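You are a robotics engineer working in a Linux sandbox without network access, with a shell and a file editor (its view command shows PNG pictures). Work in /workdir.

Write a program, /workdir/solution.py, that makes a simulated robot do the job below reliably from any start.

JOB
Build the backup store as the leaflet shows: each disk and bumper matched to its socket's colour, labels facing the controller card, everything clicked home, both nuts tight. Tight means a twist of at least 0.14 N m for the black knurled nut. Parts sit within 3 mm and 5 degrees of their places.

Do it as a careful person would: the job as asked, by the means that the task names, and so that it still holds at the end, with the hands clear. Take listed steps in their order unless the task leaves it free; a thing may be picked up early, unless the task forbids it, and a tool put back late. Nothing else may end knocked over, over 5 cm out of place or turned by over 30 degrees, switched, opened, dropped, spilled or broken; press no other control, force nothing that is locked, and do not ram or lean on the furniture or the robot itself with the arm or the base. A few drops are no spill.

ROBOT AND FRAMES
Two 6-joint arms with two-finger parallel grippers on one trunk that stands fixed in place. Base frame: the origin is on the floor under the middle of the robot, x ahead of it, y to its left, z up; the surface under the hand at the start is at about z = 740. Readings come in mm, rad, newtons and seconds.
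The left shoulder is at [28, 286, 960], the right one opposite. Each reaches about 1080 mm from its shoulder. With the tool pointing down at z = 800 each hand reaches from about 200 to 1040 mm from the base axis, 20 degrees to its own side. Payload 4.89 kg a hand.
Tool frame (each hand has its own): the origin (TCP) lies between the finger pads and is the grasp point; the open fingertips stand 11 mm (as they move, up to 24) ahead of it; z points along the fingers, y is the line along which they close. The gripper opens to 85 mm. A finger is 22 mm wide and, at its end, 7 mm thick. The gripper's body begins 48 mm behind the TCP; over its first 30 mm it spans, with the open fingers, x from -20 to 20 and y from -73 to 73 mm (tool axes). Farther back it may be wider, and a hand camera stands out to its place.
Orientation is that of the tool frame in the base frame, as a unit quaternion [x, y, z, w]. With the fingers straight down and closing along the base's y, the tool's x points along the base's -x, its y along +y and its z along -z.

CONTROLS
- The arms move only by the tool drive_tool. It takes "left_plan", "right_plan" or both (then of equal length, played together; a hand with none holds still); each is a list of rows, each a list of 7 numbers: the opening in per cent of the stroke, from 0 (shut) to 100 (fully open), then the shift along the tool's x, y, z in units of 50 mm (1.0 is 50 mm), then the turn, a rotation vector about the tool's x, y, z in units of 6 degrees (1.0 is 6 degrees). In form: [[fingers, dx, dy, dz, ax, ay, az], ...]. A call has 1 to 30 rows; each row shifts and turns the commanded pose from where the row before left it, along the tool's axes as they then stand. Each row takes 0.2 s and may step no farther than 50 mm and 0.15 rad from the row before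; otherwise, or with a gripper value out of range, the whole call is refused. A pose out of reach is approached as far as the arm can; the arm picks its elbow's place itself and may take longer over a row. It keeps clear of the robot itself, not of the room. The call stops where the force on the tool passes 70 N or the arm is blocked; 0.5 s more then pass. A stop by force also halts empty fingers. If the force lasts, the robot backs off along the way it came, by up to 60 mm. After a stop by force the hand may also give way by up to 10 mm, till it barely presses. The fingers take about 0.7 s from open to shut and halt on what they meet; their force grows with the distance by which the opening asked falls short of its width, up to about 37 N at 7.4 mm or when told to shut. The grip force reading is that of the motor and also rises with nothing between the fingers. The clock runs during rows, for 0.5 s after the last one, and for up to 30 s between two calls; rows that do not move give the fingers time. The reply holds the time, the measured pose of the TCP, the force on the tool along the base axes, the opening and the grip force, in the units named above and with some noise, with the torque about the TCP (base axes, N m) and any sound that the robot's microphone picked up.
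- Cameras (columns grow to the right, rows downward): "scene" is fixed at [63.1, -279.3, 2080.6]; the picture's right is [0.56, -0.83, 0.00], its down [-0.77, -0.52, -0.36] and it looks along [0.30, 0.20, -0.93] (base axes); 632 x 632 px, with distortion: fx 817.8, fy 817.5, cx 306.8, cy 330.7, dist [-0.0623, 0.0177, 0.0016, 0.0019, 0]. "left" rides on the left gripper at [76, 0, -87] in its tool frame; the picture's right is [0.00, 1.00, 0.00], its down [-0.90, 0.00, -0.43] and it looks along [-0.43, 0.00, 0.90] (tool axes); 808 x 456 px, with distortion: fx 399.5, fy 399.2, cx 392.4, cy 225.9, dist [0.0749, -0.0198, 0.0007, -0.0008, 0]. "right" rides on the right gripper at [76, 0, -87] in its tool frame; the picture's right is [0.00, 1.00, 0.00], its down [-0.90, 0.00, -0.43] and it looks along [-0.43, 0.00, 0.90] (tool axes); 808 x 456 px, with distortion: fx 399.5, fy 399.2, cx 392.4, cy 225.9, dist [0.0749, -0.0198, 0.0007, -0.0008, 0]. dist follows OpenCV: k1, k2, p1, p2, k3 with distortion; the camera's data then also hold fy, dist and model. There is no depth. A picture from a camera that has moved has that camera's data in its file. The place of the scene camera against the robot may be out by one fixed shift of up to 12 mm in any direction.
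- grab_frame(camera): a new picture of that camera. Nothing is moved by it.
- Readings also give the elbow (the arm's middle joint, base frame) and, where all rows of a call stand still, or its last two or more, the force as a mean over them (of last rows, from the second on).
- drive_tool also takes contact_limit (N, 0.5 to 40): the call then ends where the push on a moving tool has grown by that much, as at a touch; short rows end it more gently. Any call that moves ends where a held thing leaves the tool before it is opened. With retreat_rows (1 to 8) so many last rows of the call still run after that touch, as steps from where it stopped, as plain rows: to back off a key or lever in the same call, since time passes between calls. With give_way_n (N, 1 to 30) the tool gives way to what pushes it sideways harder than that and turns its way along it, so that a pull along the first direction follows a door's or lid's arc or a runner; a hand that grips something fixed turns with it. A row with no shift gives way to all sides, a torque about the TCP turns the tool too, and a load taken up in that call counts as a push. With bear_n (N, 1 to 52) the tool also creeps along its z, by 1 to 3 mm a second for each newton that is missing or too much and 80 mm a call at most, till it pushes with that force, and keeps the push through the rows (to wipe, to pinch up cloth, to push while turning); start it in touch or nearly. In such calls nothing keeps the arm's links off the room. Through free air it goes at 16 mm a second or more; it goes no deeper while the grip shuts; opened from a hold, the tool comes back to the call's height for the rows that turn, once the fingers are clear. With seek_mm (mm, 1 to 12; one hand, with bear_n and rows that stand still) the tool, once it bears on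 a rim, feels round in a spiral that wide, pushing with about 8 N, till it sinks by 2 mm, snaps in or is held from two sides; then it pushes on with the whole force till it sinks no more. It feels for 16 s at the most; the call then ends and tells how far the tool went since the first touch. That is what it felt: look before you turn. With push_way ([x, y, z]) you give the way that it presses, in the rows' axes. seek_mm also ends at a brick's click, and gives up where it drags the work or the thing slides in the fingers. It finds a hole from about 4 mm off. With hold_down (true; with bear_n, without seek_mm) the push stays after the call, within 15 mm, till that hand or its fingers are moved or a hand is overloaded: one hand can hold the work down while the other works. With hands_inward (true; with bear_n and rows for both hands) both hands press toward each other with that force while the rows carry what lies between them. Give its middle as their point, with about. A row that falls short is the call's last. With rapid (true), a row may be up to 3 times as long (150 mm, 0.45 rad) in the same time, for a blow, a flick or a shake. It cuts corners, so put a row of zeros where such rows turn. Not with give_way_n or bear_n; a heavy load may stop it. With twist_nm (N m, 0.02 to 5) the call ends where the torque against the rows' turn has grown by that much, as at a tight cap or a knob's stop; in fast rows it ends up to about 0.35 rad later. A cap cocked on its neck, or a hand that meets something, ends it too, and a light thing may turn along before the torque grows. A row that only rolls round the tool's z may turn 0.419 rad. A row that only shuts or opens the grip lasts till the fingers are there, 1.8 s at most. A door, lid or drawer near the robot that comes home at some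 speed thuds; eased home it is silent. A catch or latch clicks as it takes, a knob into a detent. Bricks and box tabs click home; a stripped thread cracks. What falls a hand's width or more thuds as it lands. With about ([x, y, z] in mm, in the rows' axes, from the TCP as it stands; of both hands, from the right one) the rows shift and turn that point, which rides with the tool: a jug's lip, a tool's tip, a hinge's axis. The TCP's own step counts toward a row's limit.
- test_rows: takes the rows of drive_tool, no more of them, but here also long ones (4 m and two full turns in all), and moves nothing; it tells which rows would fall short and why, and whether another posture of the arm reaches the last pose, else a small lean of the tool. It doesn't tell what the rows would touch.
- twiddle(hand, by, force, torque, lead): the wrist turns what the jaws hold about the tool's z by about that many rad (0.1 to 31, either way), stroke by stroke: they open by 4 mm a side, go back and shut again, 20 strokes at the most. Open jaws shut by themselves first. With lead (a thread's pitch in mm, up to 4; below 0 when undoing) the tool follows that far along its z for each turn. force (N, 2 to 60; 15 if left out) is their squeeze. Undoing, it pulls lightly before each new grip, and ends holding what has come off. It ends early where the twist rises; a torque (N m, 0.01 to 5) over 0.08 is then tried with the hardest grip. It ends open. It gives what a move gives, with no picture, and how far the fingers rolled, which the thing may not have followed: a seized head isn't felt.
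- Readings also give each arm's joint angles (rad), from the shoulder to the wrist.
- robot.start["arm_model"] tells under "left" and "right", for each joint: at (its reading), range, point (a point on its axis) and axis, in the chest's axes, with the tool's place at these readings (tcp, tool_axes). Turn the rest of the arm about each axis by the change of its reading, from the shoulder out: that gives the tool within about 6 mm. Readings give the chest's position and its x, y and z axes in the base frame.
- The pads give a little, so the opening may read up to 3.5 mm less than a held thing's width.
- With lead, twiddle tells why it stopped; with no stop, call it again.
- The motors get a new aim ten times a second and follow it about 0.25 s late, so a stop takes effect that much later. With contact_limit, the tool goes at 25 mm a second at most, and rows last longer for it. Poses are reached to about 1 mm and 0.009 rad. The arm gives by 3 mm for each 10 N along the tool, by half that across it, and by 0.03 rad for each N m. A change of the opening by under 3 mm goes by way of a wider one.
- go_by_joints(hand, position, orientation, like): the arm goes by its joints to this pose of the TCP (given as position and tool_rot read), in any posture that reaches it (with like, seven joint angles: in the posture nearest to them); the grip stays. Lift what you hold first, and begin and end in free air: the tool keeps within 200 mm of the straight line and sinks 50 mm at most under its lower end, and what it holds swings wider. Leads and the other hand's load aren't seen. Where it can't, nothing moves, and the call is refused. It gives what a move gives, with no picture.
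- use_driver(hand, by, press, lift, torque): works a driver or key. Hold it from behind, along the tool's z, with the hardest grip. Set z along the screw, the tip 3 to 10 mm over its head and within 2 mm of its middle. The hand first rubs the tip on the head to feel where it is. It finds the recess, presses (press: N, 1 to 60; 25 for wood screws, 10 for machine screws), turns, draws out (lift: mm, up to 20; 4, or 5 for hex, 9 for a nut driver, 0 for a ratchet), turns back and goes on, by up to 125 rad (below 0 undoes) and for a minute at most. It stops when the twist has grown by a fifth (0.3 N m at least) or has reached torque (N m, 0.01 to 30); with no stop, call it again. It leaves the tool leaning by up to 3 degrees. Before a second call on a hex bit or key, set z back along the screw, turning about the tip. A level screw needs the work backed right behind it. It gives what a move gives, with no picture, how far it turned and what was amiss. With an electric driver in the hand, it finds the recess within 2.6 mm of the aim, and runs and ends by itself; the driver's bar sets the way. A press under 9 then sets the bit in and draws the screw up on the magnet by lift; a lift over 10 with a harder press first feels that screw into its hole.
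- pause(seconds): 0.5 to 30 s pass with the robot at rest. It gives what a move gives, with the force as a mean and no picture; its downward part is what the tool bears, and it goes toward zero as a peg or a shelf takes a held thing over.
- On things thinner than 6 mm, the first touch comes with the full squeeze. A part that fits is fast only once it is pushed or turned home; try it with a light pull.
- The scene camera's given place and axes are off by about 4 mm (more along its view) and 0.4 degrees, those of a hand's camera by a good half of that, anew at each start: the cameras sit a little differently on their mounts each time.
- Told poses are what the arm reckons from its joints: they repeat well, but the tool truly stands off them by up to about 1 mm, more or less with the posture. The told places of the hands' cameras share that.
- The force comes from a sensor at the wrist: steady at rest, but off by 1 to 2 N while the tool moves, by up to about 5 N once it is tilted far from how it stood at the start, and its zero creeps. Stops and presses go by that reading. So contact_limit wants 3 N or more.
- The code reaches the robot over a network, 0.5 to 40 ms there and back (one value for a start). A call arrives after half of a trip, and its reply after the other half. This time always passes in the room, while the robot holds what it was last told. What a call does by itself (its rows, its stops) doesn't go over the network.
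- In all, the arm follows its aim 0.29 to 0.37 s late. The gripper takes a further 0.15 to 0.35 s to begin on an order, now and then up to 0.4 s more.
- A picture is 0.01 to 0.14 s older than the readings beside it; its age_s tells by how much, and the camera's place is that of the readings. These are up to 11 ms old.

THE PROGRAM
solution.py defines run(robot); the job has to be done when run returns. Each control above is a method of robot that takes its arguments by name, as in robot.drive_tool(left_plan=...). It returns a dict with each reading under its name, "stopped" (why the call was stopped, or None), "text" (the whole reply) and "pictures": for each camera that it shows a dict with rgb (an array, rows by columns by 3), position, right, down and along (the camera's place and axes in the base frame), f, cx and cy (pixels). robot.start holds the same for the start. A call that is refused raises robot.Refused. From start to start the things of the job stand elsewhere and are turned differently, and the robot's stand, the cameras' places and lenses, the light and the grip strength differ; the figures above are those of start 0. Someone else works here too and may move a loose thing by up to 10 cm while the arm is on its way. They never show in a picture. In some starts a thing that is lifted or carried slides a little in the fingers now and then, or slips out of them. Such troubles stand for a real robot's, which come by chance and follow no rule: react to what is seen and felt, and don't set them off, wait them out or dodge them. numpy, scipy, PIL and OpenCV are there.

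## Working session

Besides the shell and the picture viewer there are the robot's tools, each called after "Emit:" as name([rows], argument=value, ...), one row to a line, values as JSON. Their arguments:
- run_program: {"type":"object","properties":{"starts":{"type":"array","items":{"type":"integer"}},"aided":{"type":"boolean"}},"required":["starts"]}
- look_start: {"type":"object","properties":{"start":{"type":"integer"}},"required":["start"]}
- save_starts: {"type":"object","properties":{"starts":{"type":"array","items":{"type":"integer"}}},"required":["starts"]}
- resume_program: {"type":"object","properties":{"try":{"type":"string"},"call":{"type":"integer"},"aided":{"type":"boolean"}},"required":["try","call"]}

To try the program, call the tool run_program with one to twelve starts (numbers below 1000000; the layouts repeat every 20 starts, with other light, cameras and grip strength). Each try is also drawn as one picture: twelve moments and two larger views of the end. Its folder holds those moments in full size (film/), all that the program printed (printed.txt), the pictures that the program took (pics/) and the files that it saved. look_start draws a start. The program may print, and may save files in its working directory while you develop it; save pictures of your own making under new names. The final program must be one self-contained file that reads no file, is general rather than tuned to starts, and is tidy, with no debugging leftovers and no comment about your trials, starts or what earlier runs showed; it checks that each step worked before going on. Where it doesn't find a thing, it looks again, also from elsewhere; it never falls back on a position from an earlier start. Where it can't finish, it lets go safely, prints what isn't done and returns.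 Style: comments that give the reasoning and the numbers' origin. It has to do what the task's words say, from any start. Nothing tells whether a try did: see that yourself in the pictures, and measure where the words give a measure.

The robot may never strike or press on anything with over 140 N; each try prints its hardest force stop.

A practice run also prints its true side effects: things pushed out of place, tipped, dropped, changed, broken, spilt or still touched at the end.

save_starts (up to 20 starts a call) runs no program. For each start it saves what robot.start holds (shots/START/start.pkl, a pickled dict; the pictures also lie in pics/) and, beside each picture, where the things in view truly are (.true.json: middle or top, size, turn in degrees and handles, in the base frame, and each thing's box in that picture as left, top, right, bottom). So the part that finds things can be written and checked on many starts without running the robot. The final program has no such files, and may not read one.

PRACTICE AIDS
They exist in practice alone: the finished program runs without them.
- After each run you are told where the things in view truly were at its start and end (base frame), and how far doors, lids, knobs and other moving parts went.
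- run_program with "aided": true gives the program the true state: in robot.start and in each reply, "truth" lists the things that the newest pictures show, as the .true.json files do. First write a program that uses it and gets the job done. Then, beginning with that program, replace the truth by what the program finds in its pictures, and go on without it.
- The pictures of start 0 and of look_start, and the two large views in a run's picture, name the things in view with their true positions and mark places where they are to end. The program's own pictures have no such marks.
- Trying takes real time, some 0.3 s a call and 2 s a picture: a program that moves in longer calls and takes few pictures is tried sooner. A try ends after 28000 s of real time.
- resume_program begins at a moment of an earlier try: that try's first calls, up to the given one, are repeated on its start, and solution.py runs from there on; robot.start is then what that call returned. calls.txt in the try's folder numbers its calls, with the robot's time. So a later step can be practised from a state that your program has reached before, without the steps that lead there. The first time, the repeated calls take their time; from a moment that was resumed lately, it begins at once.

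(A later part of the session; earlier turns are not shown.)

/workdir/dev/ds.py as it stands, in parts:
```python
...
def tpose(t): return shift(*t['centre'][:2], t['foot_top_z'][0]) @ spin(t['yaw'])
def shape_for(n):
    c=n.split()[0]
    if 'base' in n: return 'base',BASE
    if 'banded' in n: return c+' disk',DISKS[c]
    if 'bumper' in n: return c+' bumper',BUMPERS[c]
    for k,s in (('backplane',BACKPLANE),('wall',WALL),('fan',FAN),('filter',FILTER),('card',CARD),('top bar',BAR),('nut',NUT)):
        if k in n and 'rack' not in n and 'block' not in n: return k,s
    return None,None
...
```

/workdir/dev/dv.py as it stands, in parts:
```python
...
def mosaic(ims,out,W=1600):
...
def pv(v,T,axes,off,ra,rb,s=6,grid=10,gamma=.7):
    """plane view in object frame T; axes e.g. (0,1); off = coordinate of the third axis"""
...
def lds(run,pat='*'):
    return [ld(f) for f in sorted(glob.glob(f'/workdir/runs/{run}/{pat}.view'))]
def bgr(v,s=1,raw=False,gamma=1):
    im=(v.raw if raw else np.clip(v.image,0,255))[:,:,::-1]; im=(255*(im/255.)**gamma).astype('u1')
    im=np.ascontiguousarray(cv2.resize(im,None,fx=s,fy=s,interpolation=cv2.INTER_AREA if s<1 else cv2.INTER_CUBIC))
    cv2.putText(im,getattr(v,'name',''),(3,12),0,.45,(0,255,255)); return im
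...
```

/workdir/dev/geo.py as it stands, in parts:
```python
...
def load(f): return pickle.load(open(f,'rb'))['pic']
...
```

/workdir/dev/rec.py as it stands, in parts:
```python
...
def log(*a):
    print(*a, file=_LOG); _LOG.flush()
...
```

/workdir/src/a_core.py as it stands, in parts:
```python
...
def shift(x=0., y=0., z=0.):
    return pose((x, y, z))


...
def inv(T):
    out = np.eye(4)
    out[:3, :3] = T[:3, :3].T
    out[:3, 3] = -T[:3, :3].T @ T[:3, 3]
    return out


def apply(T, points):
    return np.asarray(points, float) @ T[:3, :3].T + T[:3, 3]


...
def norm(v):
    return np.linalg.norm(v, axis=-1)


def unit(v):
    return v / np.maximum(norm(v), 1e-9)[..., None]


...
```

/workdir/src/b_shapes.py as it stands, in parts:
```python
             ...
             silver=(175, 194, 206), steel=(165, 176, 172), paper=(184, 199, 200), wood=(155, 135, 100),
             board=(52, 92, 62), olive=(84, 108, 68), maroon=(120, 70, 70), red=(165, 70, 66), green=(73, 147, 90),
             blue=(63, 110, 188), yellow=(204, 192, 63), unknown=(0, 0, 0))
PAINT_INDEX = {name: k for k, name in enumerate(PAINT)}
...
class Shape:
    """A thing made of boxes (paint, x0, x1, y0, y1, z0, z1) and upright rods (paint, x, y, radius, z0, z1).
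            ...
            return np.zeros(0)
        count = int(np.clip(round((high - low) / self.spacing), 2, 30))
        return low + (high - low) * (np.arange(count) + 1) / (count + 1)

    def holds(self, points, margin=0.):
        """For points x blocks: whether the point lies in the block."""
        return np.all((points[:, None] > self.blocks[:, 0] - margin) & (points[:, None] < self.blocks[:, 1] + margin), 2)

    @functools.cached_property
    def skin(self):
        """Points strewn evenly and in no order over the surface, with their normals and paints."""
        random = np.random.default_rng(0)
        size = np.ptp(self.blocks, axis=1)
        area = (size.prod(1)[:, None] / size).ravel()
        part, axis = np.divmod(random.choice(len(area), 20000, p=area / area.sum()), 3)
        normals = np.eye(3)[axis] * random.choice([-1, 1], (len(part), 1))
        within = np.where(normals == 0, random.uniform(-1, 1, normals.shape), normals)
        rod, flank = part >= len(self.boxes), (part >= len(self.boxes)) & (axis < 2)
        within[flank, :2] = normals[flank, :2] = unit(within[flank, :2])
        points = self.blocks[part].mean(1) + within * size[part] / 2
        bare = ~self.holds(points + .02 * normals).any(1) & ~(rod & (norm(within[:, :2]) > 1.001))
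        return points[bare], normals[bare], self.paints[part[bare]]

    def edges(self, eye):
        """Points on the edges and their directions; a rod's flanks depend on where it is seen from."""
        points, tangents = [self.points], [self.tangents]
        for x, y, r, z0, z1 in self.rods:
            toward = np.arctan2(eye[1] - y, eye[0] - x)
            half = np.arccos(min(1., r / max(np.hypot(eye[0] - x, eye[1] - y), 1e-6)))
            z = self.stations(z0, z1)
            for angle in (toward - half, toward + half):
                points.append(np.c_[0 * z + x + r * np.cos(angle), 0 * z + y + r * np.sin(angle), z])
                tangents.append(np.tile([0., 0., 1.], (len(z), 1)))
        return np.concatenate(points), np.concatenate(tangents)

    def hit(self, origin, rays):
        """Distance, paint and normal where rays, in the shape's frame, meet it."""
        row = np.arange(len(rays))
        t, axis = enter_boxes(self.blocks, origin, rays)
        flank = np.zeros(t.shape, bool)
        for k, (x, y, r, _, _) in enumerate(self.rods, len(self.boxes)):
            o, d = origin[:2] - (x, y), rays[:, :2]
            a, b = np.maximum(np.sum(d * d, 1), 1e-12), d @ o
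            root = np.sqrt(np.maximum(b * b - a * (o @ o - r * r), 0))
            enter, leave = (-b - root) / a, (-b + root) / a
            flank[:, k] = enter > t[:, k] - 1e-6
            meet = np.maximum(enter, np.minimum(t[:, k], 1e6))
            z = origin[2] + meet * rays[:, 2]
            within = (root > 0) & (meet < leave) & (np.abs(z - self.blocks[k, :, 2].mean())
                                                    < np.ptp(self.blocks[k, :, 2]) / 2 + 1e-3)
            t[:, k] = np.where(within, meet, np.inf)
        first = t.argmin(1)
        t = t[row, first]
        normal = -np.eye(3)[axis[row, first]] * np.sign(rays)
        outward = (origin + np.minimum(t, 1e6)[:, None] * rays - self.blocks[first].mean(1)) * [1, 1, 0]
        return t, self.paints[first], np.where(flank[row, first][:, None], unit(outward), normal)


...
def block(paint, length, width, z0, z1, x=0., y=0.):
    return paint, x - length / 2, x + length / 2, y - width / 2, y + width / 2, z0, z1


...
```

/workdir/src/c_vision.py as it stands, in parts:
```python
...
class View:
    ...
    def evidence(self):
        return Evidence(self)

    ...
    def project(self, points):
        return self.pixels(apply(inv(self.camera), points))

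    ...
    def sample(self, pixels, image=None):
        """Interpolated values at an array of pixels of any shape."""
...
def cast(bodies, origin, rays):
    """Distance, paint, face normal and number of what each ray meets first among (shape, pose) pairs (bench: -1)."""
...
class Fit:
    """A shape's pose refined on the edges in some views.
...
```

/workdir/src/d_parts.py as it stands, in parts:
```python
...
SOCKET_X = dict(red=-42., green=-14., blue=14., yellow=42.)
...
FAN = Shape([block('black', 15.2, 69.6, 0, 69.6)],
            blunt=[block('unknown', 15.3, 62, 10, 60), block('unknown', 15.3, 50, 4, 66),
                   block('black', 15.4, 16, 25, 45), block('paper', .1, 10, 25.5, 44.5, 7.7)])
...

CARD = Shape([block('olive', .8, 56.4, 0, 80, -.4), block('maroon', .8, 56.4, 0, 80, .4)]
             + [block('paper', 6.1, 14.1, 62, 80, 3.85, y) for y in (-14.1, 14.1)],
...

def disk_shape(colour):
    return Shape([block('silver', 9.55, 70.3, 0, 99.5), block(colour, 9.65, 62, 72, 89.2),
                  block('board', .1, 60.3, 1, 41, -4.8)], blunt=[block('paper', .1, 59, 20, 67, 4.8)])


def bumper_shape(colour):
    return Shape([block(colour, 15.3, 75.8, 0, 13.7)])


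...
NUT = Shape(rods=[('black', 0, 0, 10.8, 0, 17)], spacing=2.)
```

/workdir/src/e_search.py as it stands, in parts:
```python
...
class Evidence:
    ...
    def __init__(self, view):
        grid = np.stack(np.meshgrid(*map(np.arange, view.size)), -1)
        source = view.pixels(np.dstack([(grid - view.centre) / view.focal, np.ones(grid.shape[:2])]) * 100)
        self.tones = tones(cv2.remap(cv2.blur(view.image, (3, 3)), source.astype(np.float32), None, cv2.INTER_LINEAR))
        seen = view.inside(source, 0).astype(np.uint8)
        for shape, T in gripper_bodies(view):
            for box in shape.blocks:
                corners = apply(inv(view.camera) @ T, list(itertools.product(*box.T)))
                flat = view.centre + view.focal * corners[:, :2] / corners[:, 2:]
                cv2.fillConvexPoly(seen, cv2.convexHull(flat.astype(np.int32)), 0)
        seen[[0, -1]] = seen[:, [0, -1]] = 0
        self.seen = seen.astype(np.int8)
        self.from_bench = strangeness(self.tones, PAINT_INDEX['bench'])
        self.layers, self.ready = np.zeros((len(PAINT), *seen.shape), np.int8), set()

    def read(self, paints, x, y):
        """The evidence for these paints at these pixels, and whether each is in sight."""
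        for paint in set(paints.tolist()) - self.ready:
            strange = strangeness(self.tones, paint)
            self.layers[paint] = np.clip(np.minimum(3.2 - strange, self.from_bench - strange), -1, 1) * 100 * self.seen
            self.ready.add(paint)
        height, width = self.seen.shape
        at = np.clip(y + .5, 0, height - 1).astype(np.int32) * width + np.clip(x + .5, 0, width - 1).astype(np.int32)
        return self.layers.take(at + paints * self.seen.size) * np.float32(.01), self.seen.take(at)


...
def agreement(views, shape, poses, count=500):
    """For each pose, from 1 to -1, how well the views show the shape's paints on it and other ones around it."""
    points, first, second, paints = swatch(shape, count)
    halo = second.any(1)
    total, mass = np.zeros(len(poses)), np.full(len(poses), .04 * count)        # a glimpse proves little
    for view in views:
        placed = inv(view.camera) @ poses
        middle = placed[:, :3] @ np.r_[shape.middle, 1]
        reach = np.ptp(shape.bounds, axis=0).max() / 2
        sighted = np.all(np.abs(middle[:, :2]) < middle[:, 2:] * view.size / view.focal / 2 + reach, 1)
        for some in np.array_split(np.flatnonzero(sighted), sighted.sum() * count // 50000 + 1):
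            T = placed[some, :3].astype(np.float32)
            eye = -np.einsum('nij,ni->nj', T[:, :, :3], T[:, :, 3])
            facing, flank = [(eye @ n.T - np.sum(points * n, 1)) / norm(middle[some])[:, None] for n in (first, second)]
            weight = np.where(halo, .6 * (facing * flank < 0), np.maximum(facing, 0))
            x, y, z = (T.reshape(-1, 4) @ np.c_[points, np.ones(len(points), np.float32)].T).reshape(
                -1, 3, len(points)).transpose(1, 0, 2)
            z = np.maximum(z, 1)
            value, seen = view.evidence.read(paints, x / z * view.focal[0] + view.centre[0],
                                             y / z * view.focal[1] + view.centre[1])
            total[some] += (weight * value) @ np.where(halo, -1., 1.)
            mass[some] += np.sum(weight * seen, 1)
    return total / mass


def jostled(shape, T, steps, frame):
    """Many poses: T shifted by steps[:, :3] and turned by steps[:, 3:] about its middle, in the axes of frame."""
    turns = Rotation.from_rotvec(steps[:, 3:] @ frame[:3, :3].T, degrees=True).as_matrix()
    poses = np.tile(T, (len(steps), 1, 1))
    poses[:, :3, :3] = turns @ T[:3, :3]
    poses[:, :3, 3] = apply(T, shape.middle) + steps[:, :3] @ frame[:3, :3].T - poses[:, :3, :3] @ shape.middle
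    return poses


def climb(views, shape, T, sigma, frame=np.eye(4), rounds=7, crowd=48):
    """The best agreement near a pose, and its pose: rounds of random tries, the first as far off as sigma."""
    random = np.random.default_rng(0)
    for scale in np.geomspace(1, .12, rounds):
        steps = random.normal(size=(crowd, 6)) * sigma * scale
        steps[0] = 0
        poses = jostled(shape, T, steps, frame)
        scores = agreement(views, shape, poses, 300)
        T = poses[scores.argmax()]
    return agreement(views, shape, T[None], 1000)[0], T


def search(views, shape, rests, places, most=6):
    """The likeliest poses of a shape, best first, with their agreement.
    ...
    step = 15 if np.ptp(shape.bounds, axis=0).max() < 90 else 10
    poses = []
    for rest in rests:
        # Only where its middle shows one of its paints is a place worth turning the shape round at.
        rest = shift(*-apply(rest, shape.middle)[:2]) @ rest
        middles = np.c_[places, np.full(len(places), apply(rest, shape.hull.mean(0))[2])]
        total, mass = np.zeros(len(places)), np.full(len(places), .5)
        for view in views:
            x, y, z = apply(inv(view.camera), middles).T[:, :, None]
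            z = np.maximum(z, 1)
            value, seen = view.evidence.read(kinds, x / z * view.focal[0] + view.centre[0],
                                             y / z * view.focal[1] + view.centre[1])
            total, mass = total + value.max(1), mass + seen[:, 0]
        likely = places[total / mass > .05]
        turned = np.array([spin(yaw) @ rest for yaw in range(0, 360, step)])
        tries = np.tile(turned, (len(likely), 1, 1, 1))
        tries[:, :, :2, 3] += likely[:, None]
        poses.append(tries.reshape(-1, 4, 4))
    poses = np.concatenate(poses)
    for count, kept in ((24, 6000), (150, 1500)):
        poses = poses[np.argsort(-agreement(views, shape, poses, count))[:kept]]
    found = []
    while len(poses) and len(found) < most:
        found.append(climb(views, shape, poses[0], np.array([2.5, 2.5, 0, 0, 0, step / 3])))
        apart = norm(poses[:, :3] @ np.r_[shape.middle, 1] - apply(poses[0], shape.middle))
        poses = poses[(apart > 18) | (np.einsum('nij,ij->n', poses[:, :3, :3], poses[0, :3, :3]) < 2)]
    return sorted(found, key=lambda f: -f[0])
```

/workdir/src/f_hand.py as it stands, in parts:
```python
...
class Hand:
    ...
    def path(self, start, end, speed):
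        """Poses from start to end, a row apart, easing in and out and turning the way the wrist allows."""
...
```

Emit:
run_program(starts=[15,16,17,19,5,13], aided=true)

```text
start 15: the program ran to its end; ended at 67 s after 34 calls; force stops 0; side effects: none; picture: runs/010_start15/film.png
truly, at the start (base frame, mm): drive store base middle [564.0, -123.0, 814.0], turned -93.0 degrees; case fan middle [554.0, -294.0, 781.0], turned -93.0 degrees; white dust filter middle [551.0, -348.0, 790.0], turned -93.0 degrees; top bar middle [693.0, -275.0, 753.0], turned -91.0 degrees; drive backplane middle [414.0, -54.0, 754.0], turned -73.0 degrees; grooved wall middle [401.0, 125.0, 771.0], turned -97.0 degrees; grooved wall middle [472.0, 107.0, 771.0], turned -102.0 degrees; red controller card middle [549.0, -406.0, 786.0], turned -93.0 degrees; red banded hard disk middle [672.0, 187.0, 796.0], turned -89.0 degrees; green banded hard disk middle [673.0, 103.0, 796.0], turned -89.0 degrees; blue banded hard disk middle [671.0, 229.0, 796.0], turned -89.0 degrees; yellow banded hard disk middle [672.0, 145.0, 796.0], turned -89.0 degrees; red bumper middle [667.0, -465.0, 747.0], turned -71.0 degrees; green bumper middle [411.0, -167.0, 747.0], turned -63.0 degrees; blue bumper middle [396.0, -239.0, 747.0], turned -99.0 degrees; yellow bumper middle [414.0, -354.0, 747.0], turned -109.0 degrees
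truly, at the end (base frame, mm): drive store base middle [564.0, -123.0, 814.0], turned -93.0 degrees; case fan middle [554.0, -294.0, 781.0], turned -93.0 degrees; white dust filter middle [551.0, -348.0, 790.0], turned -93.0 degrees; top bar middle [693.0, -275.0, 753.0], turned -91.0 degrees; drive backplane middle [414.0, -54.0, 754.0], turned -73.0 degrees; grooved wall middle [401.0, 125.0, 771.0], turned -97.0 degrees; grooved wall middle [472.0, 107.0, 771.0], turned -102.0 degrees; red controller card middle [549.0, -406.0, 786.0], turned -93.0 degrees; red banded hard disk middle [672.0, 187.0, 796.0], turned -89.0 degrees; green banded hard disk middle [673.0, 103.0, 796.0], turned -89.0 degrees; blue banded hard disk middle [671.0, 229.0, 796.0], turned -89.0 degrees; yellow banded hard disk middle [672.0, 145.0, 796.0], turned -89.0 degrees; red bumper middle [667.0, -465.0, 747.0], turned -71.0 degrees; green bumper middle [411.0, -167.0, 747.0], turned -63.0 degrees; blue bumper middle [396.0, -239.0, 747.0], turned -99.0 degrees; yellow bumper middle [414.0, -354.0, 747.0], turned -109.0 degrees
base ['0.80', '0.28', '0.26'] (3.82,-3.36,0.00 / 0.00,0.00,1.32)
left (-0.26,0.21,0.08 / 0.11,0.09,0.36) (2.51,2.26,3.74 / -0.03,-0.08,-0.17) 0.91
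right (-0.28,0.12,0.11 / 0.14,0.05,0.29) (-1.35,2.56,-0.68 / -0.24,-0.21,0.13) 0.94

start 16: the program ran to its end; ended at 64 s after 34 calls; force stops 0; side effects: none; picture: runs/010_start16/film.png
truly, at the start (base frame, mm): drive store base middle [499.0, 28.0, 814.0], turned -92.0 degrees; case fan middle [502.0, -149.0, 781.0], turned -89.0 degrees; white dust filter middle [503.0, -203.0, 790.0], turned -89.0 degrees; top bar middle [639.0, -21.0, 753.0], turned -86.0 degrees; drive backplane middle [346.0, 33.0, 754.0], turned -89.0 degrees; grooved wall middle [361.0, 304.0, 771.0], turned -111.0 degrees; grooved wall middle [423.0, 268.0, 771.0], turned -87.0 degrees; red controller card middle [504.0, -261.0, 786.0], turned -89.0 degrees; red banded hard disk middle [509.0, 293.0, 796.0], turned -83.0 degrees; green banded hard disk middle [519.0, 210.0, 796.0], turned -83.0 degrees; blue banded hard disk middle [503.0, 335.0, 796.0], turned -83.0 degrees; yellow banded hard disk middle [514.0, 252.0, 796.0], turned -83.0 degrees; red bumper middle [622.0, -214.0, 747.0], turned 114.0 degrees; green bumper middle [383.0, -161.0, 747.0], turned 42.0 degrees; blue bumper middle [363.0, -246.0, 747.0], turned -83.0 degrees; yellow bumper middle [481.0, -374.0, 747.0], turned -50.0 degrees
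truly, at the end (base frame, mm): drive store base middle [499.0, 28.0, 814.0], turned -92.0 degrees; case fan middle [502.0, -149.0, 781.0], turned -89.0 degrees; white dust filter middle [503.0, -203.0, 790.0], turned -89.0 degrees; top bar middle [639.0, -21.0, 753.0], turned -86.0 degrees; drive backplane middle [346.0, 33.0, 754.0], turned -89.0 degrees; grooved wall middle [361.0, 304.0, 771.0], turned -111.0 degrees; grooved wall middle [423.0, 268.0, 771.0], turned -87.0 degrees; red controller card middle [504.0, -261.0, 786.0], turned -89.0 degrees; red banded hard disk middle [509.0, 293.0, 796.0], turned -83.0 degrees; green banded hard disk middle [519.0, 210.0, 796.0], turned -83.0 degrees; blue banded hard disk middle [503.0, 335.0, 796.0], turned -83.0 degrees; yellow banded hard disk middle [514.0, 252.0, 796.0], turned -83.0 degrees; red bumper middle [622.0, -214.0, 747.0], turned 114.0 degrees; green bumper middle [383.0, -161.0, 747.0], turned 42.0 degrees; blue bumper middle [363.0, -246.0, 747.0], turned -83.0 degrees; yellow bumper middle [481.0, -374.0, 747.0], turned -50.0 degrees
base ['0.84', '0.80', '0.13'] (4.72,-0.15,0.00 / 0.00,0.00,1.56)
left (0.09,-0.78,0.18 / 0.02,0.07,0.47) (1.64,0.51,1.69 / 0.16,0.06,0.04) 0.92
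right (0.13,-0.44,0.04 / 0.04,0.12,0.37) (-0.69,0.02,-4.49 / -0.10,-0.10,-0.09) 0.90

start 17: the program ran to its end; ended at 68 s after 34 calls; force stops 0; side effects: none; picture: runs/010_start17/film.png
truly, at the start (base frame, mm): drive store base middle [478.0, 115.0, 814.0], turned -94.0 degrees; case fan middle [502.0, -77.0, 781.0], turned -93.0 degrees; white dust filter middle [500.0, -131.0, 790.0], turned -93.0 degrees; top bar middle [628.0, 98.0, 753.0], turned 84.0 degrees; drive backplane middle [369.0, 157.0, 754.0], turned -84.0 degrees; grooved wall middle [364.0, 304.0, 771.0], turned -113.0 degrees; grooved wall middle [511.0, 360.0, 771.0], turned -77.0 degrees; red controller card middle [497.0, -189.0, 786.0], turned -93.0 degrees; red banded hard disk middle [603.0, 384.0, 796.0], turned -93.0 degrees; green banded hard disk middle [599.0, 300.0, 796.0], turned -93.0 degrees; blue banded hard disk middle [605.0, 426.0, 796.0], turned -93.0 degrees; yellow banded hard disk middle [601.0, 342.0, 796.0], turned -93.0 degrees; red bumper middle [395.0, -129.0, 747.0], turned -110.0 degrees; green bumper middle [359.0, -22.0, 747.0], turned -158.0 degrees; blue bumper middle [438.0, -276.0, 747.0], turned -123.0 degrees; yellow bumper middle [615.0, -213.0, 747.0], turned -123.0 degrees
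truly, at the end (base frame, mm): drive store base middle [478.0, 115.0, 814.0], turned -94.0 degrees; case fan middle [502.0, -77.0, 781.0], turned -93.0 degrees; white dust filter middle [500.0, -131.0, 790.0], turned -93.0 degrees; top bar middle [628.0, 98.0, 753.0], turned 84.0 degrees; drive backplane middle [369.0, 157.0, 754.0], turned -84.0 degrees; grooved wall middle [364.0, 304.0, 771.0], turned -113.0 degrees; grooved wall middle [511.0, 360.0, 771.0], turned -77.0 degrees; red controller card middle [497.0, -189.0, 786.0], turned -93.0 degrees; red banded hard disk middle [603.0, 384.0, 796.0], turned -93.0 degrees; green banded hard disk middle [599.0, 300.0, 796.0], turned -93.0 degrees; blue banded hard disk middle [605.0, 426.0, 796.0], turned -93.0 degrees; yellow banded hard disk middle [601.0, 342.0, 796.0], turned -93.0 degrees; red bumper middle [395.0, -129.0, 747.0], turned -110.0 degrees; green bumper middle [359.0, -22.0, 747.0], turned -158.0 degrees; blue bumper middle [438.0, -276.0, 747.0], turned -123.0 degrees; yellow bumper middle [615.0, -213.0, 747.0], turned -123.0 degrees
base ['0.83', '0.78', '0.12'] (0.48,-2.07,0.00 / 0.00,0.00,0.58)
left (0.07,0.43,0.26 / 0.11,0.08,0.04) (-0.22,0.42,-3.18 / -0.23,-0.31,0.28) 0.91
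right (-0.13,0.40,-0.02 / 0.11,0.02,0.22) (-1.24,1.60,-2.12 / -0.16,0.03,0.18) 0.88

start 19: the program ran to its end; ended at 66 s after 34 calls; force stops 0; side effects: none; picture: runs/010_start19/film.png
truly, at the start (base frame, mm): drive store base middle [497.0, -104.0, 814.0], turned -97.0 degrees; case fan middle [525.0, -308.0, 781.0], turned -92.0 degrees; white dust filter middle [523.0, -362.0, 790.0], turned -92.0 degrees; top bar middle [624.0, -68.0, 753.0], turned 87.0 degrees; drive backplane middle [375.0, -157.0, 754.0], turned -87.0 degrees; grooved wall middle [363.0, 149.0, 771.0], turned -92.0 degrees; grooved wall middle [419.0, 156.0, 771.0], turned -99.0 degrees; red controller card middle [521.0, -420.0, 786.0], turned -92.0 degrees; red banded hard disk middle [549.0, 181.0, 796.0], turned -94.0 degrees; green banded hard disk middle [543.0, 97.0, 796.0], turned -94.0 degrees; blue banded hard disk middle [551.0, 223.0, 796.0], turned -94.0 degrees; yellow banded hard disk middle [546.0, 139.0, 796.0], turned -94.0 degrees; red bumper middle [332.0, -430.0, 747.0], turned -151.0 degrees; green bumper middle [361.0, -314.0, 747.0], turned -92.0 degrees; blue bumper middle [633.0, -292.0, 747.0], turned 103.0 degrees; yellow bumper middle [418.0, -435.0, 747.0], turned 66.0 degrees
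truly, at the end (base frame, mm): drive store base middle [497.0, -104.0, 814.0], turned -97.0 degrees; case fan middle [525.0, -308.0, 781.0], turned -92.0 degrees; white dust filter middle [523.0, -362.0, 790.0], turned -92.0 degrees; top bar middle [624.0, -68.0, 753.0], turned 87.0 degrees; drive backplane middle [375.0, -157.0, 754.0], turned -87.0 degrees; grooved wall middle [363.0, 149.0, 771.0], turned -92.0 degrees; grooved wall middle [419.0, 156.0, 771.0], turned -99.0 degrees; red controller card middle [521.0, -420.0, 786.0], turned -92.0 degrees; red banded hard disk middle [549.0, 181.0, 796.0], turned -94.0 degrees; green banded hard disk middle [543.0, 97.0, 796.0], turned -94.0 degrees; blue banded hard disk middle [551.0, 223.0, 796.0], turned -94.0 degrees; yellow banded hard disk middle [546.0, 139.0, 796.0], turned -94.0 degrees; red bumper middle [332.0, -430.0, 747.0], turned -151.0 degrees; green bumper middle [361.0, -314.0, 747.0], turned -92.0 degrees; blue bumper middle [633.0, -292.0, 747.0], turned 103.0 degrees; yellow bumper middle [418.0, -435.0, 747.0], turned 66.0 degrees
base ['0.83', '0.78', '0.10'] (1.13,-4.63,-0.00 / 0.00,0.00,0.10)
left (-0.44,-0.07,-0.07 / 0.09,0.05,-0.11) (2.15,1.04,-2.87 / -0.41,-0.05,-0.18) 0.94
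right (-0.65,0.71,-0.11 / 0.11,0.07,-0.07) (0.67,-0.02,3.54 / -0.05,-0.27,-0.09) 0.93

start 5: the program ran to its end; ended at 69 s after 34 calls; force stops 0; side effects: none; picture: runs/010_start5/film.png
truly, at the start (base frame, mm): drive store base middle [649.0, 18.0, 814.0], turned -84.0 degrees; case fan middle [654.0, -186.0, 781.0], turned -91.0 degrees; white dust filter middle [652.0, -240.0, 790.0], turned -91.0 degrees; top bar middle [776.0, -22.0, 753.0], turned -83.0 degrees; drive backplane middle [526.0, 45.0, 754.0], turned -82.0 degrees; grooved wall middle [488.0, 203.0, 771.0], turned -85.0 degrees; grooved wall middle [566.0, 227.0, 771.0], turned -76.0 degrees; red controller card middle [651.0, -298.0, 786.0], turned -91.0 degrees; red banded hard disk middle [666.0, 276.0, 796.0], turned -84.0 degrees; green banded hard disk middle [674.0, 192.0, 796.0], turned -84.0 degrees; blue banded hard disk middle [661.0, 317.0, 796.0], turned -84.0 degrees; yellow banded hard disk middle [670.0, 234.0, 796.0], turned -84.0 degrees; red bumper middle [511.0, -302.0, 747.0], turned -109.0 degrees; green bumper middle [731.0, -271.0, 747.0], turned -176.0 degrees; blue bumper middle [582.0, -353.0, 747.0], turned 97.0 degrees; yellow bumper middle [511.0, -153.0, 747.0], turned -93.0 degrees
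truly, at the end (base frame, mm): drive store base middle [649.0, 18.0, 814.0], turned -84.0 degrees; case fan middle [654.0, -186.0, 781.0], turned -91.0 degrees; white dust filter middle [652.0, -240.0, 790.0], turned -91.0 degrees; top bar middle [776.0, -22.0, 753.0], turned -83.0 degrees; drive backplane middle [526.0, 45.0, 754.0], turned -82.0 degrees; grooved wall middle [488.0, 203.0, 771.0], turned -85.0 degrees; grooved wall middle [566.0, 227.0, 771.0], turned -76.0 degrees; red controller card middle [651.0, -298.0, 786.0], turned -91.0 degrees; red banded hard disk middle [666.0, 276.0, 796.0], turned -84.0 degrees; green banded hard disk middle [674.0, 192.0, 796.0], turned -84.0 degrees; blue banded hard disk middle [661.0, 317.0, 796.0], turned -84.0 degrees; yellow banded hard disk middle [670.0, 234.0, 796.0], turned -84.0 degrees; red bumper middle [511.0, -302.0, 747.0], turned -109.0 degrees; green bumper middle [731.0, -271.0, 747.0], turned -176.0 degrees; blue bumper middle [582.0, -353.0, 747.0], turned 97.0 degrees; yellow bumper middle [511.0, -153.0, 747.0], turned -93.0 degrees
base ['0.74', '0.41', '0.33'] (1.97,-2.36,0.00 / 0.00,0.00,1.18)
left (-0.01,0.15,0.15 / 0.13,-0.01,0.02) (1.63,1.25,-0.84 / -0.07,0.10,-0.08) 0.88
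right (0.58,0.10,0.14 / 0.10,-0.09,0.03) (-1.04,0.59,0.37 / -0.03,0.05,-0.05) 0.90

start 13: the program ran to its end; ended at 66 s after 34 calls; force stops 0; side effects: none; picture: runs/010_start13/film.png
truly, at the start (base frame, mm): drive store base middle [417.0, -40.0, 814.0], turned 89.0 degrees; case fan middle [454.0, -216.0, 781.0], turned -86.0 degrees; white dust filter middle [458.0, -270.0, 790.0], turned -86.0 degrees; top bar middle [564.0, -82.0, 753.0], turned 84.0 degrees; drive backplane middle [294.0, -20.0, 754.0], turned -93.0 degrees; grooved wall middle [310.0, 215.0, 771.0], turned -101.0 degrees; grooved wall middle [426.0, 233.0, 771.0], turned -75.0 degrees; red controller card middle [463.0, -328.0, 786.0], turned -86.0 degrees; red banded hard disk middle [546.0, 234.0, 796.0], turned -95.0 degrees; green banded hard disk middle [538.0, 151.0, 796.0], turned -95.0 degrees; blue banded hard disk middle [549.0, 276.0, 796.0], turned -95.0 degrees; yellow banded hard disk middle [542.0, 193.0, 796.0], turned -95.0 degrees; red bumper middle [310.0, -137.0, 747.0], turned -178.0 degrees; green bumper middle [366.0, -275.0, 747.0], turned -178.0 degrees; blue bumper middle [339.0, -364.0, 747.0], turned -89.0 degrees; yellow bumper middle [394.0, -447.0, 747.0], turned -76.0 degrees
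truly, at the end (base frame, mm): drive store base middle [417.0, -40.0, 814.0], turned 89.0 degrees; case fan middle [454.0, -216.0, 781.0], turned -86.0 degrees; white dust filter middle [458.0, -270.0, 790.0], turned -86.0 degrees; top bar middle [564.0, -82.0, 753.0], turned 84.0 degrees; drive backplane middle [294.0, -20.0, 754.0], turned -93.0 degrees; grooved wall middle [310.0, 215.0, 771.0], turned -101.0 degrees; grooved wall middle [426.0, 233.0, 771.0], turned -75.0 degrees; red controller card middle [463.0, -328.0, 786.0], turned -86.0 degrees; red banded hard disk middle [546.0, 234.0, 796.0], turned -95.0 degrees; green banded hard disk middle [538.0, 151.0, 796.0], turned -95.0 degrees; blue banded hard disk middle [549.0, 276.0, 796.0], turned -95.0 degrees; yellow banded hard disk middle [542.0, 193.0, 796.0], turned -95.0 degrees; red bumper middle [310.0, -137.0, 747.0], turned -178.0 degrees; green bumper middle [366.0, -275.0, 747.0], turned -178.0 degrees; blue bumper middle [339.0, -364.0, 747.0], turned -89.0 degrees; yellow bumper middle [394.0, -447.0, 747.0], turned -76.0 degrees
base ['0.82', '0.79', '0.41'] (-0.68,-2.00,0.00 / 0.00,0.00,0.83)
left (0.15,0.24,-0.07 / 0.07,0.00,0.20) (0.96,-0.22,-4.77 / 0.17,0.22,-0.31) 0.92
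right (0.17,-0.08,0.19 / 0.01,0.04,0.03) (-0.86,1.11,-5.04 / -0.07,0.02,0.22) 0.87
```

```bash
cd /workdir; python3 - <<'E'
exec(open('dev/dv.py').read())
vs=lds('010_start5','*wide*')+lds('010_start5','*over*')[:1]+lds('010_start5','*card*')
mosaic([bgr(v,.66,gamma=.8) for v in vs],'v/a.png',1616)
E
```

```text
(no output)
```

View /workdir/v/a.png

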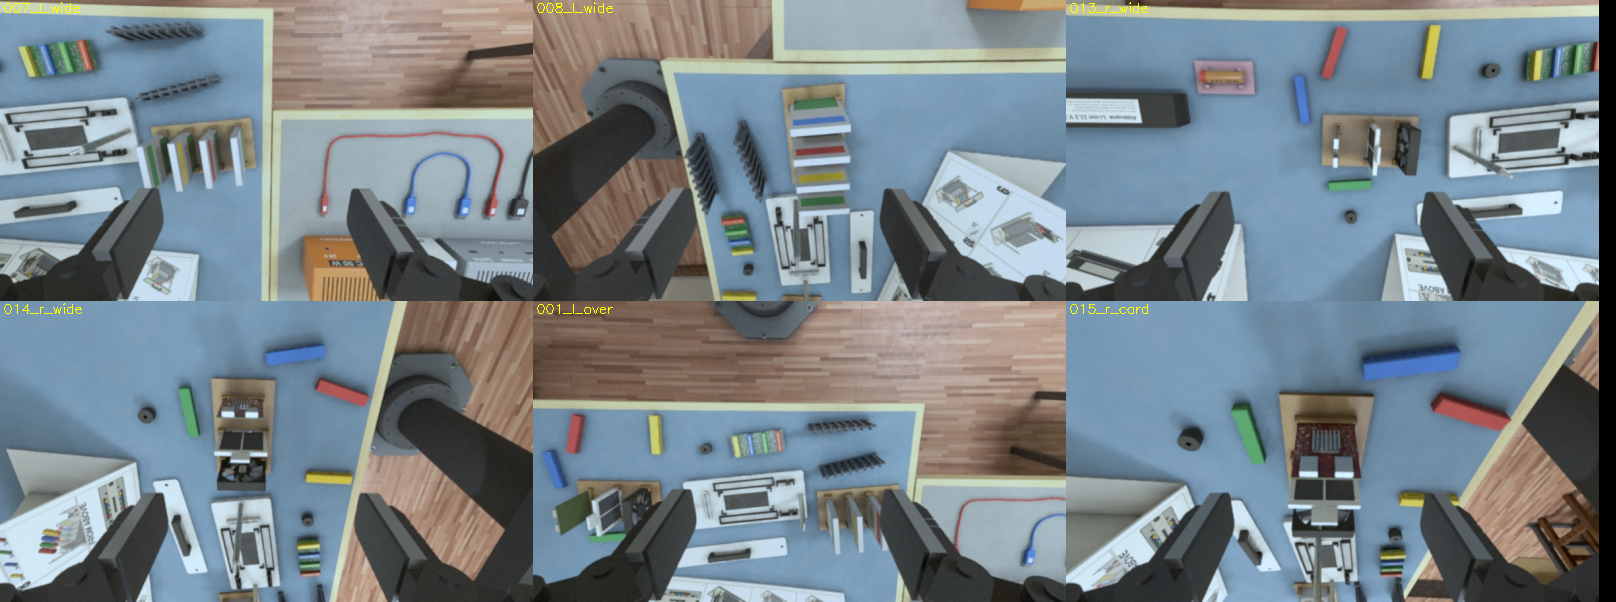

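```bash
cd /workdir; cat >> dev/ds.py <<'E'
RUNS9=[os.path.basename(r) for r in sorted(glob.glob('/workdir/runs/009_*')+glob.glob('/workdir/runs/010_*'))]
def load9(run):
    vs=lds(run); tr=pickle.load(open(f'/workdir/runs/{run}/truth.pk','rb')); out=[]
    Lb,Lm,Rb,Rm=pickle.load(open(f'/workdir/runs/{run}/cal.pk','rb'))
    for v in vs: v.camera=v.tool@(Lm if v.hand=='left' else Rm)
    for t in tr:
        n,s=shape_for(t['name'])
        if s is None: continue
        T=tpose(t)
        if n=='card': T=T@shift(-3)
        if all(o[0]!=n or norm(o[2][:3,3]-T[:3,3])>5 for o in out): out.append((n,s,T))
    return vs,out,tr
E
cat > dev/col3.py <<'E'
exec(open('/workdir/dev/ds.py').read())
ims=[]
for run in RUNS9[:6]:
    vs,th,tr=load9(run); v=vs[-1]; T=[t[2] for t in th if t[0]=='card'][0]
    pts=apply(T,[(1,y,z) for y in (-24,-22,-20,20,22,24) for z in np.arange(14,56,4)])
    print(np.percentile(v.sample(v.project(pts)),[20,50,80],axis=0).round().tolist())
    if len(ims)<3: ims.append(pv(v,T,(1,2),1,(-35,35),(-5,95),s=4))
vs,th,tr=load9(RUNS9[0]); T=[t[2] for t in th if t[0]=='card'][0]
ims.append(pv(vs[9],T,(0,2),-28,(-20,20),(-5,95),s=4))
v=lds('008_start2','043*')[0]; F=Fit([v],FAN,shift(0,0,0),[0,0,0,0,0,1]) if 0 else None
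run='008_start4'; v=lds(run,'109*')[0]
mosaic(ims,'v/a.png',1616)
E
python3 dev/col3.py
```

```text
[[44.0, 24.0, 24.0], [50.0, 32.0, 32.0], [60.0, 47.0, 46.0]]
[[43.0, 21.0, 19.0], [47.0, 31.0, 29.0], [56.0, 44.0, 41.0]]
[[45.0, 25.0, 23.0], [50.0, 34.0, 30.0], [54.0, 39.0, 36.0]]
[[42.0, 22.0, 21.0], [47.0, 30.0, 26.0], [53.0, 39.0, 37.0]]
[[44.0, 23.0, 23.0], [50.0, 34.0, 31.0], [59.0, 41.0, 40.0]]
[[48.0, 27.0, 25.0], [54.0, 35.0, 33.0], [61.0, 48.0, 47.0]]
```

View /workdir/v/a.png

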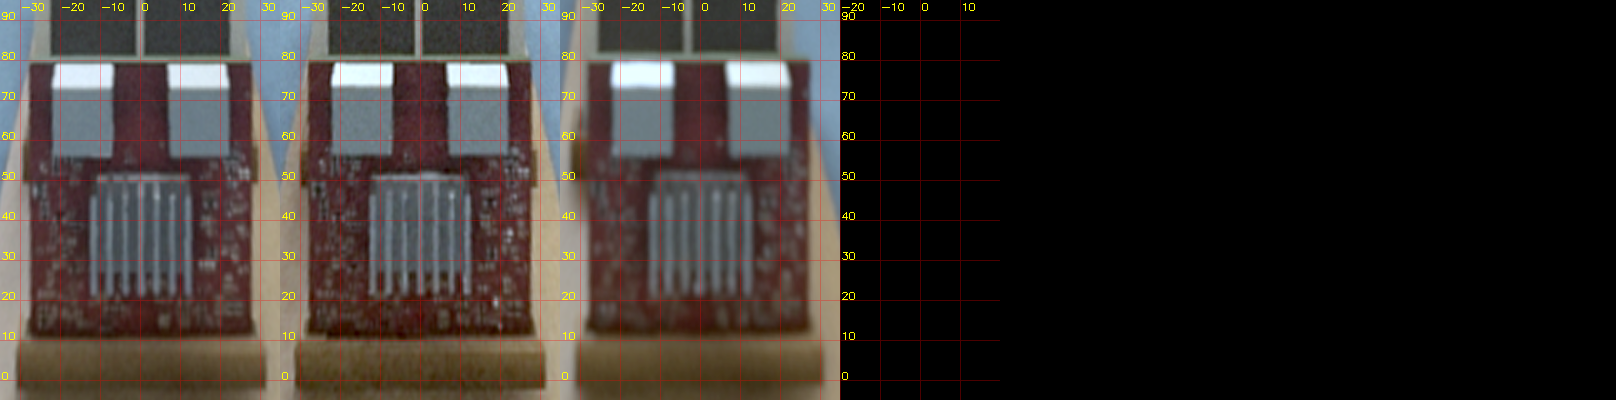

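```bash
cd /workdir; python3 - <<'E'
s=open('src/b_shapes.py').read()
s=s.replace("maroon=(120, 70, 70)","maroon=(80, 49, 47)")
open('src/b_shapes.py','w').write(s)
s=open('src/d_parts.py').read()
a=s.index("CARD = Shape"); b=s.index("def disk_shape")
s=s[:a]+'''CARD = Shape([block('olive', 1.6, 56.4, 0, 80), block('maroon', .1, 56.4, 5, 80, .8)]
             + [block('white', 6.1, 14.1, 63, 80, 3.85, y) for y in (-14.1, 14.1)],
             blunt=[block('unknown', 6, 25, 27, 52, 3.8), block('unknown', 1.8, 56.5, 0, 6)])


'''+s[b:]
s=s.replace('''def bumper_shape''','''def racked_disk_shape(colour):
    """A disk among its neighbours in the rack, which hide its lower part."""
    return Shape([block('silver', 9.55, 70.3, 0, 99.5), block(colour, 9.65, 62, 72, 89.2)],
                 blunt=[block('unknown', 9.7, 70.4, 0, 70)])


def bumper_shape''')
open('src/d_parts.py','w').write(s)
s=open('src/e_search.py').read()
a=s.index("@functools.cache\ndef swatch"); b=s.index("def jostled")
s=s[:a]+'''@functools.cache
def swatch(shape, count):
    """About count points at which to test a shape: on its skin, and in a halo 4 mm outside the edges of its hull.

    Returns the points, two normals for each, their paints and their groups: one for each paint, and the last for
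    the halo. A point of the halo lies outside the outline when its first face is in sight and its second is not."""
    points, normals, paints = shape.skin
    known = paints != PAINT_INDEX['unknown']
    kinds, areas = np.unique(paints[known], return_counts=True)
    shares = .6 * count * areas ** .3 / np.sum(areas ** .3)         # small patches tell like shapes apart
    rows = [(*points[k], *normals[k], 0, 0, 0, kind, group) for group, kind in enumerate(kinds)
            for k in np.flatnonzero(paints == kind)[:int(shares[group]) + 1]]
    half = np.ptp(shape.hull, axis=0) / 2 + 4
    faces = np.r_[np.eye(3), -np.eye(3)]
    for first, second in itertools.product(faces, faces):
        along = np.cross(first, second)
        many = int(.05 * count * abs(along @ half) / half.sum() + .7 * along.any())
        for s in (2 * np.arange(many) + 1) / max(many, 1) - 1:
            point = shape.hull.mean(0) + (first + second + along * s) * half
            nearest = np.argmin(norm(points - point) + 1e3 * (normals @ first < .5))
            if known[nearest]:
                rows.append((*point, *first, *second, paints[nearest], len(kinds)))
    rows = np.array(rows, np.float32)
    groups = np.eye(len(kinds) + 1, dtype=np.float32)[rows[:, 10].astype(int)]
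    return rows[:, :3], rows[:, 3:6], rows[:, 6:9], rows[:, 9].astype(np.int32), groups


def agreement(views, shape, poses, count=1000, others=None):
    """For each pose, from 1 to -1, how well the views show the shape's paints on it and other ones around it.

    With others, what those bodies and the shape itself hide at the first pose is left out."""
    points, first, second, paints, groups = swatch(shape, count)
    halo = groups[:, -1] > 0
    total, mass = np.zeros((2, len(poses), groups.shape[1]))
    for view in views:
        placed = inv(view.camera) @ poses
        middle = placed[:, :3] @ np.r_[shape.middle, 1]
        reach = np.ptp(shape.bounds, axis=0).max() / 2
        sighted = np.all(np.abs(middle[:, :2]) < middle[:, 2:] * view.size / view.focal / 2 + reach, 1)
        bare = True
        if others is not None and sighted.any():
            way = apply(poses[0], points) - view.camera[:3, 3]
            bare = halo | (cast([(shape, poses[0])] + others, view.camera[:3, 3], unit(way))[0] > norm(way) - 2)
        for some in np.array_split(np.flatnonzero(sighted), sighted.sum() * count // 50000 + 1):
            T = placed[some, :3].astype(np.float32)
            eye = -np.einsum('nij,ni->nj', T[:, :, :3], T[:, :, 3])
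            facing, flank = [(eye @ n.T - np.sum(points * n, 1)) / norm(eye)[:, None] for n in (first, second)]
            weight = np.where(halo, (facing > 0) & (flank < 0), np.maximum(facing, 0)) * bare
            x, y, z = (T.reshape(-1, 4) @ np.c_[points, np.ones_like(points[:, 0])].T).reshape(
                -1, 3, len(points)).transpose(1, 0, 2)
            value, seen = view.evidence.read(paints, x, y, z)
            total[some] += (weight * value) @ groups
            mass[some] += (weight * seen) @ groups
    total[:, -1] *= -1
    # Each paint that is fairly in sight counts alike and the worst counts most; a mere glimpse proves little.
    sure = mass / (mass + .12 * groups.sum(0) + 1e-6)
    return -np.log((np.sum(sure * np.exp(-1.5 * total / (mass + 1e-6)), 1) + .08) / (sure.sum(1) + .08)) / 1.5


'''+s[b:]
s=s.replace('''    def read(self, paints, x, y):
        """The evidence for these paints at these pixels, and whether each is in sight."""''','''    def read(self, paints, x, y, z):
        """The evidence for these paints at these points of the camera's frame, and whether each is in sight."""''')
s=s.replace('''        at = np.clip(y + .5, 0, height - 1).astype(np.int32) * width + np.clip(x + .5, 0, width - 1).astype(np.int32)
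''','''        z = np.maximum(z, 1)
        at = (np.clip(y / z * self.focal[1] + self.centre[1], 0, height - 1).astype(np.int32) * width
              + np.clip(x / z * self.focal[0] + self.centre[0], 0, width - 1).astype(np.int32))
''')
s=s.replace("        self.seen = seen.astype(np.int8)\n","        self.seen, self.focal, self.centre = seen.astype(np.int8), view.focal.tolist(), (view.centre + .5).tolist()\n")
s=s.replace('''            x, y, z = apply(inv(view.camera), middles).T[:, :, None]
            z = np.maximum(z, 1)
            value, seen = view.evidence.read(kinds, x / z * view.focal[0] + view.centre[0],
                                             y / z * view.focal[1] + view.centre[1])
''','''            value, seen = view.evidence.read(kinds, *apply(inv(view.camera), middles).T[:, :, None])
''')
s=s.replace("def climb(views, shape, T, sigma, frame=np.eye(4), rounds=7, crowd=48):","def climb(views, shape, T, sigma, frame=np.eye(4), others=None, rounds=7, crowd=48):")
s=s.replace("poses, 300)","poses, 300, others)").replace("T[None], 1000)[0]","T[None], 1000, others)[0]").replace("(24, 6000)","(40, 6000)")
open('src/e_search.py','w').write(s)
E
cat > dev/s1.py <<'E'
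exec(open('/workdir/dev/ds.py').read())
import time
RD={c:racked_disk_shape(c) for c in SOCKET_X}
rows={}
for run in RUNS9[int(sys.argv[1])::2]:
    vs,things,tr=load9(run); vs=[v for v in vs if 'card' not in v.name and 'over' not in v.name]
    B=things[0][2] if things[0][0]=='base' else [t[2] for t in things if t[0]=='base'][0]
    places=np.stack(np.meshgrid(B[0,3]+np.arange(-280,260,4.),B[1,3]+np.arange(-540,500,4.)),-1).reshape(-1,2)
    seen={'base'}
    for n,s,T in things+[('nut',NUT,np.eye(4))]:
        if n in seen: continue
        if len(sys.argv)>2 and not any(a in n for a in sys.argv[2:]): continue
        seen.add(n); t0=time.time()
        if 'disk' in n: s=RD[n.split()[0]]
        f=search(vs,s,[shift(z=round(T[2,3]) if n!='nut' else 740)],places,8 if n!='nut' else 16)
        Ts=[o[2] for o in things if o[0]==n]
        if n=='nut':
            k=[]
            for sc,F in f:
                if all(norm(F[:2,3]-G[:2,3])>15 for _,G in k): k.append((sc,F))
            r=' '.join('%.2f'%sc for sc,_ in k[:3])
        else:
            d=lambda F:min(norm(F[:2,3]-T[:2,3]) for T in Ts)
            tru=[max([sc for sc,F in f if norm(F[:2,3]-T[:2,3])<6] or [-1]) for T in Ts]
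            r='%.2f/%.2f'%(min(tru),max([sc for sc,F in f if d(F)>30] or [0]))
        rows.setdefault(n,[]).append(r+' %.0fs'%(time.time()-t0))
for n,r in sorted(rows.items()): print('%-14s'%n,' | '.join(r))
E
export OMP_NUM_THREADS=1; python3 dev/s1.py 0 > o0 & python3 dev/s1.py 1 > o1; wait; paste o0 <(cut -c15- o1)
```

```text
backplane      0.38/0.00 2s | 0.33/-0.58 1s | 0.35/-0.61 2s | 0.42/0.00 1s	 0.33/-0.49 2s | 0.39/0.00 1s | 0.34/0.00 1s | 0.39/0.00 1s
blue bumper    0.84/0.31 1s | 0.86/0.00 0s | 0.87/0.00 0s | 0.88/0.48 0s	 0.87/-0.01 1s | 0.85/0.48 1s | 0.89/0.43 0s | 0.88/0.00 0s
blue disk      -1.00/0.68 3s | -1.00/0.68 3s | -1.00/0.80 3s | -1.00/0.36 3s	 -1.00/0.58 4s | -1.00/0.43 3s | -1.00/0.71 3s | -1.00/0.34 3s
card           0.36/0.14 3s | 0.42/0.35 3s | 0.45/0.78 3s | 0.43/0.75 3s	 0.38/0.35 2s | 0.46/0.79 3s | 0.39/0.46 3s | -1.00/0.73 2s
fan            0.73/0.55 4s | 0.67/0.63 4s | 0.69/0.60 3s | 0.71/0.44 4s	 0.70/0.60 3s | 0.64/0.64 4s | 0.69/0.69 3s | 0.71/0.51 4s
filter         0.80/0.59 3s | 0.76/0.52 3s | 0.75/0.62 3s | 0.79/0.58 3s	 0.76/0.60 3s | 0.75/0.67 3s | 0.80/0.56 2s | 0.79/0.67 3s
green bumper   0.84/0.11 1s | 0.87/0.12 1s | 0.86/0.16 1s | 0.86/0.21 0s	 0.85/0.10 1s | 0.84/0.25 1s | 0.85/0.09 1s | 0.80/0.19 1s
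green disk     -1.00/0.68 3s | -1.00/0.69 3s | -1.00/0.80 3s | -1.00/0.65 3s	 -1.00/0.67 3s | -1.00/0.43 3s | -1.00/0.71 3s | -1.00/0.63 3s
nut            0.73 0.73 0.73 2s | 0.79 0.79 0.78 2s | 0.78 0.77 0.75 2s | 0.80 0.76 0.75 1s	 0.83 0.80 0.78 2s | 0.79 0.78 0.75 1s | 0.80 0.77 0.76 2s | 0.78 0.77 0.74 2s
red bumper     0.82/-0.02 1s | 0.84/-0.02 0s | 0.79/0.47 1s | 0.84/-0.12 0s	 0.80/-0.06 1s | 0.82/0.36 0s | 0.82/-0.04 1s | 0.84/0.43 1s
red disk       -1.00/0.36 3s | -1.00/0.65 2s | -1.00/0.80 3s | -1.00/0.65 3s	 -1.00/0.35 3s | -1.00/0.15 3s | -1.00/0.71 3s | -1.00/0.63 3s
top bar        0.74/0.37 6s | 0.80/0.39 6s | 0.80/0.27 5s | 0.80/0.42 5s	 0.81/0.43 5s | 0.82/0.09 5s | 0.80/0.45 5s | 0.79/0.26 5s
wall           0.78/0.54 2s | 0.78/0.60 2s | 0.86/0.00 2s | 0.84/0.00 2s	 0.83/0.70 2s | 0.85/0.00 2s | 0.78/0.46 2s | 0.80/0.48 1s
yellow bumper  0.82/0.09 1s | 0.82/0.06 1s | 0.82/0.07 0s | 0.82/0.10 0s	 0.82/0.04 1s | 0.81/0.10 0s | 0.75/0.03 0s | 0.80/0.03 0s
yellow disk    -1.00/0.36 3s | -1.00/0.63 3s | -1.00/0.79 3s | -1.00/0.65 3s	 -1.00/0.67 3s | -1.00/0.65 3s | -1.00/0.71 3s | -1.00/0.63 3s
```

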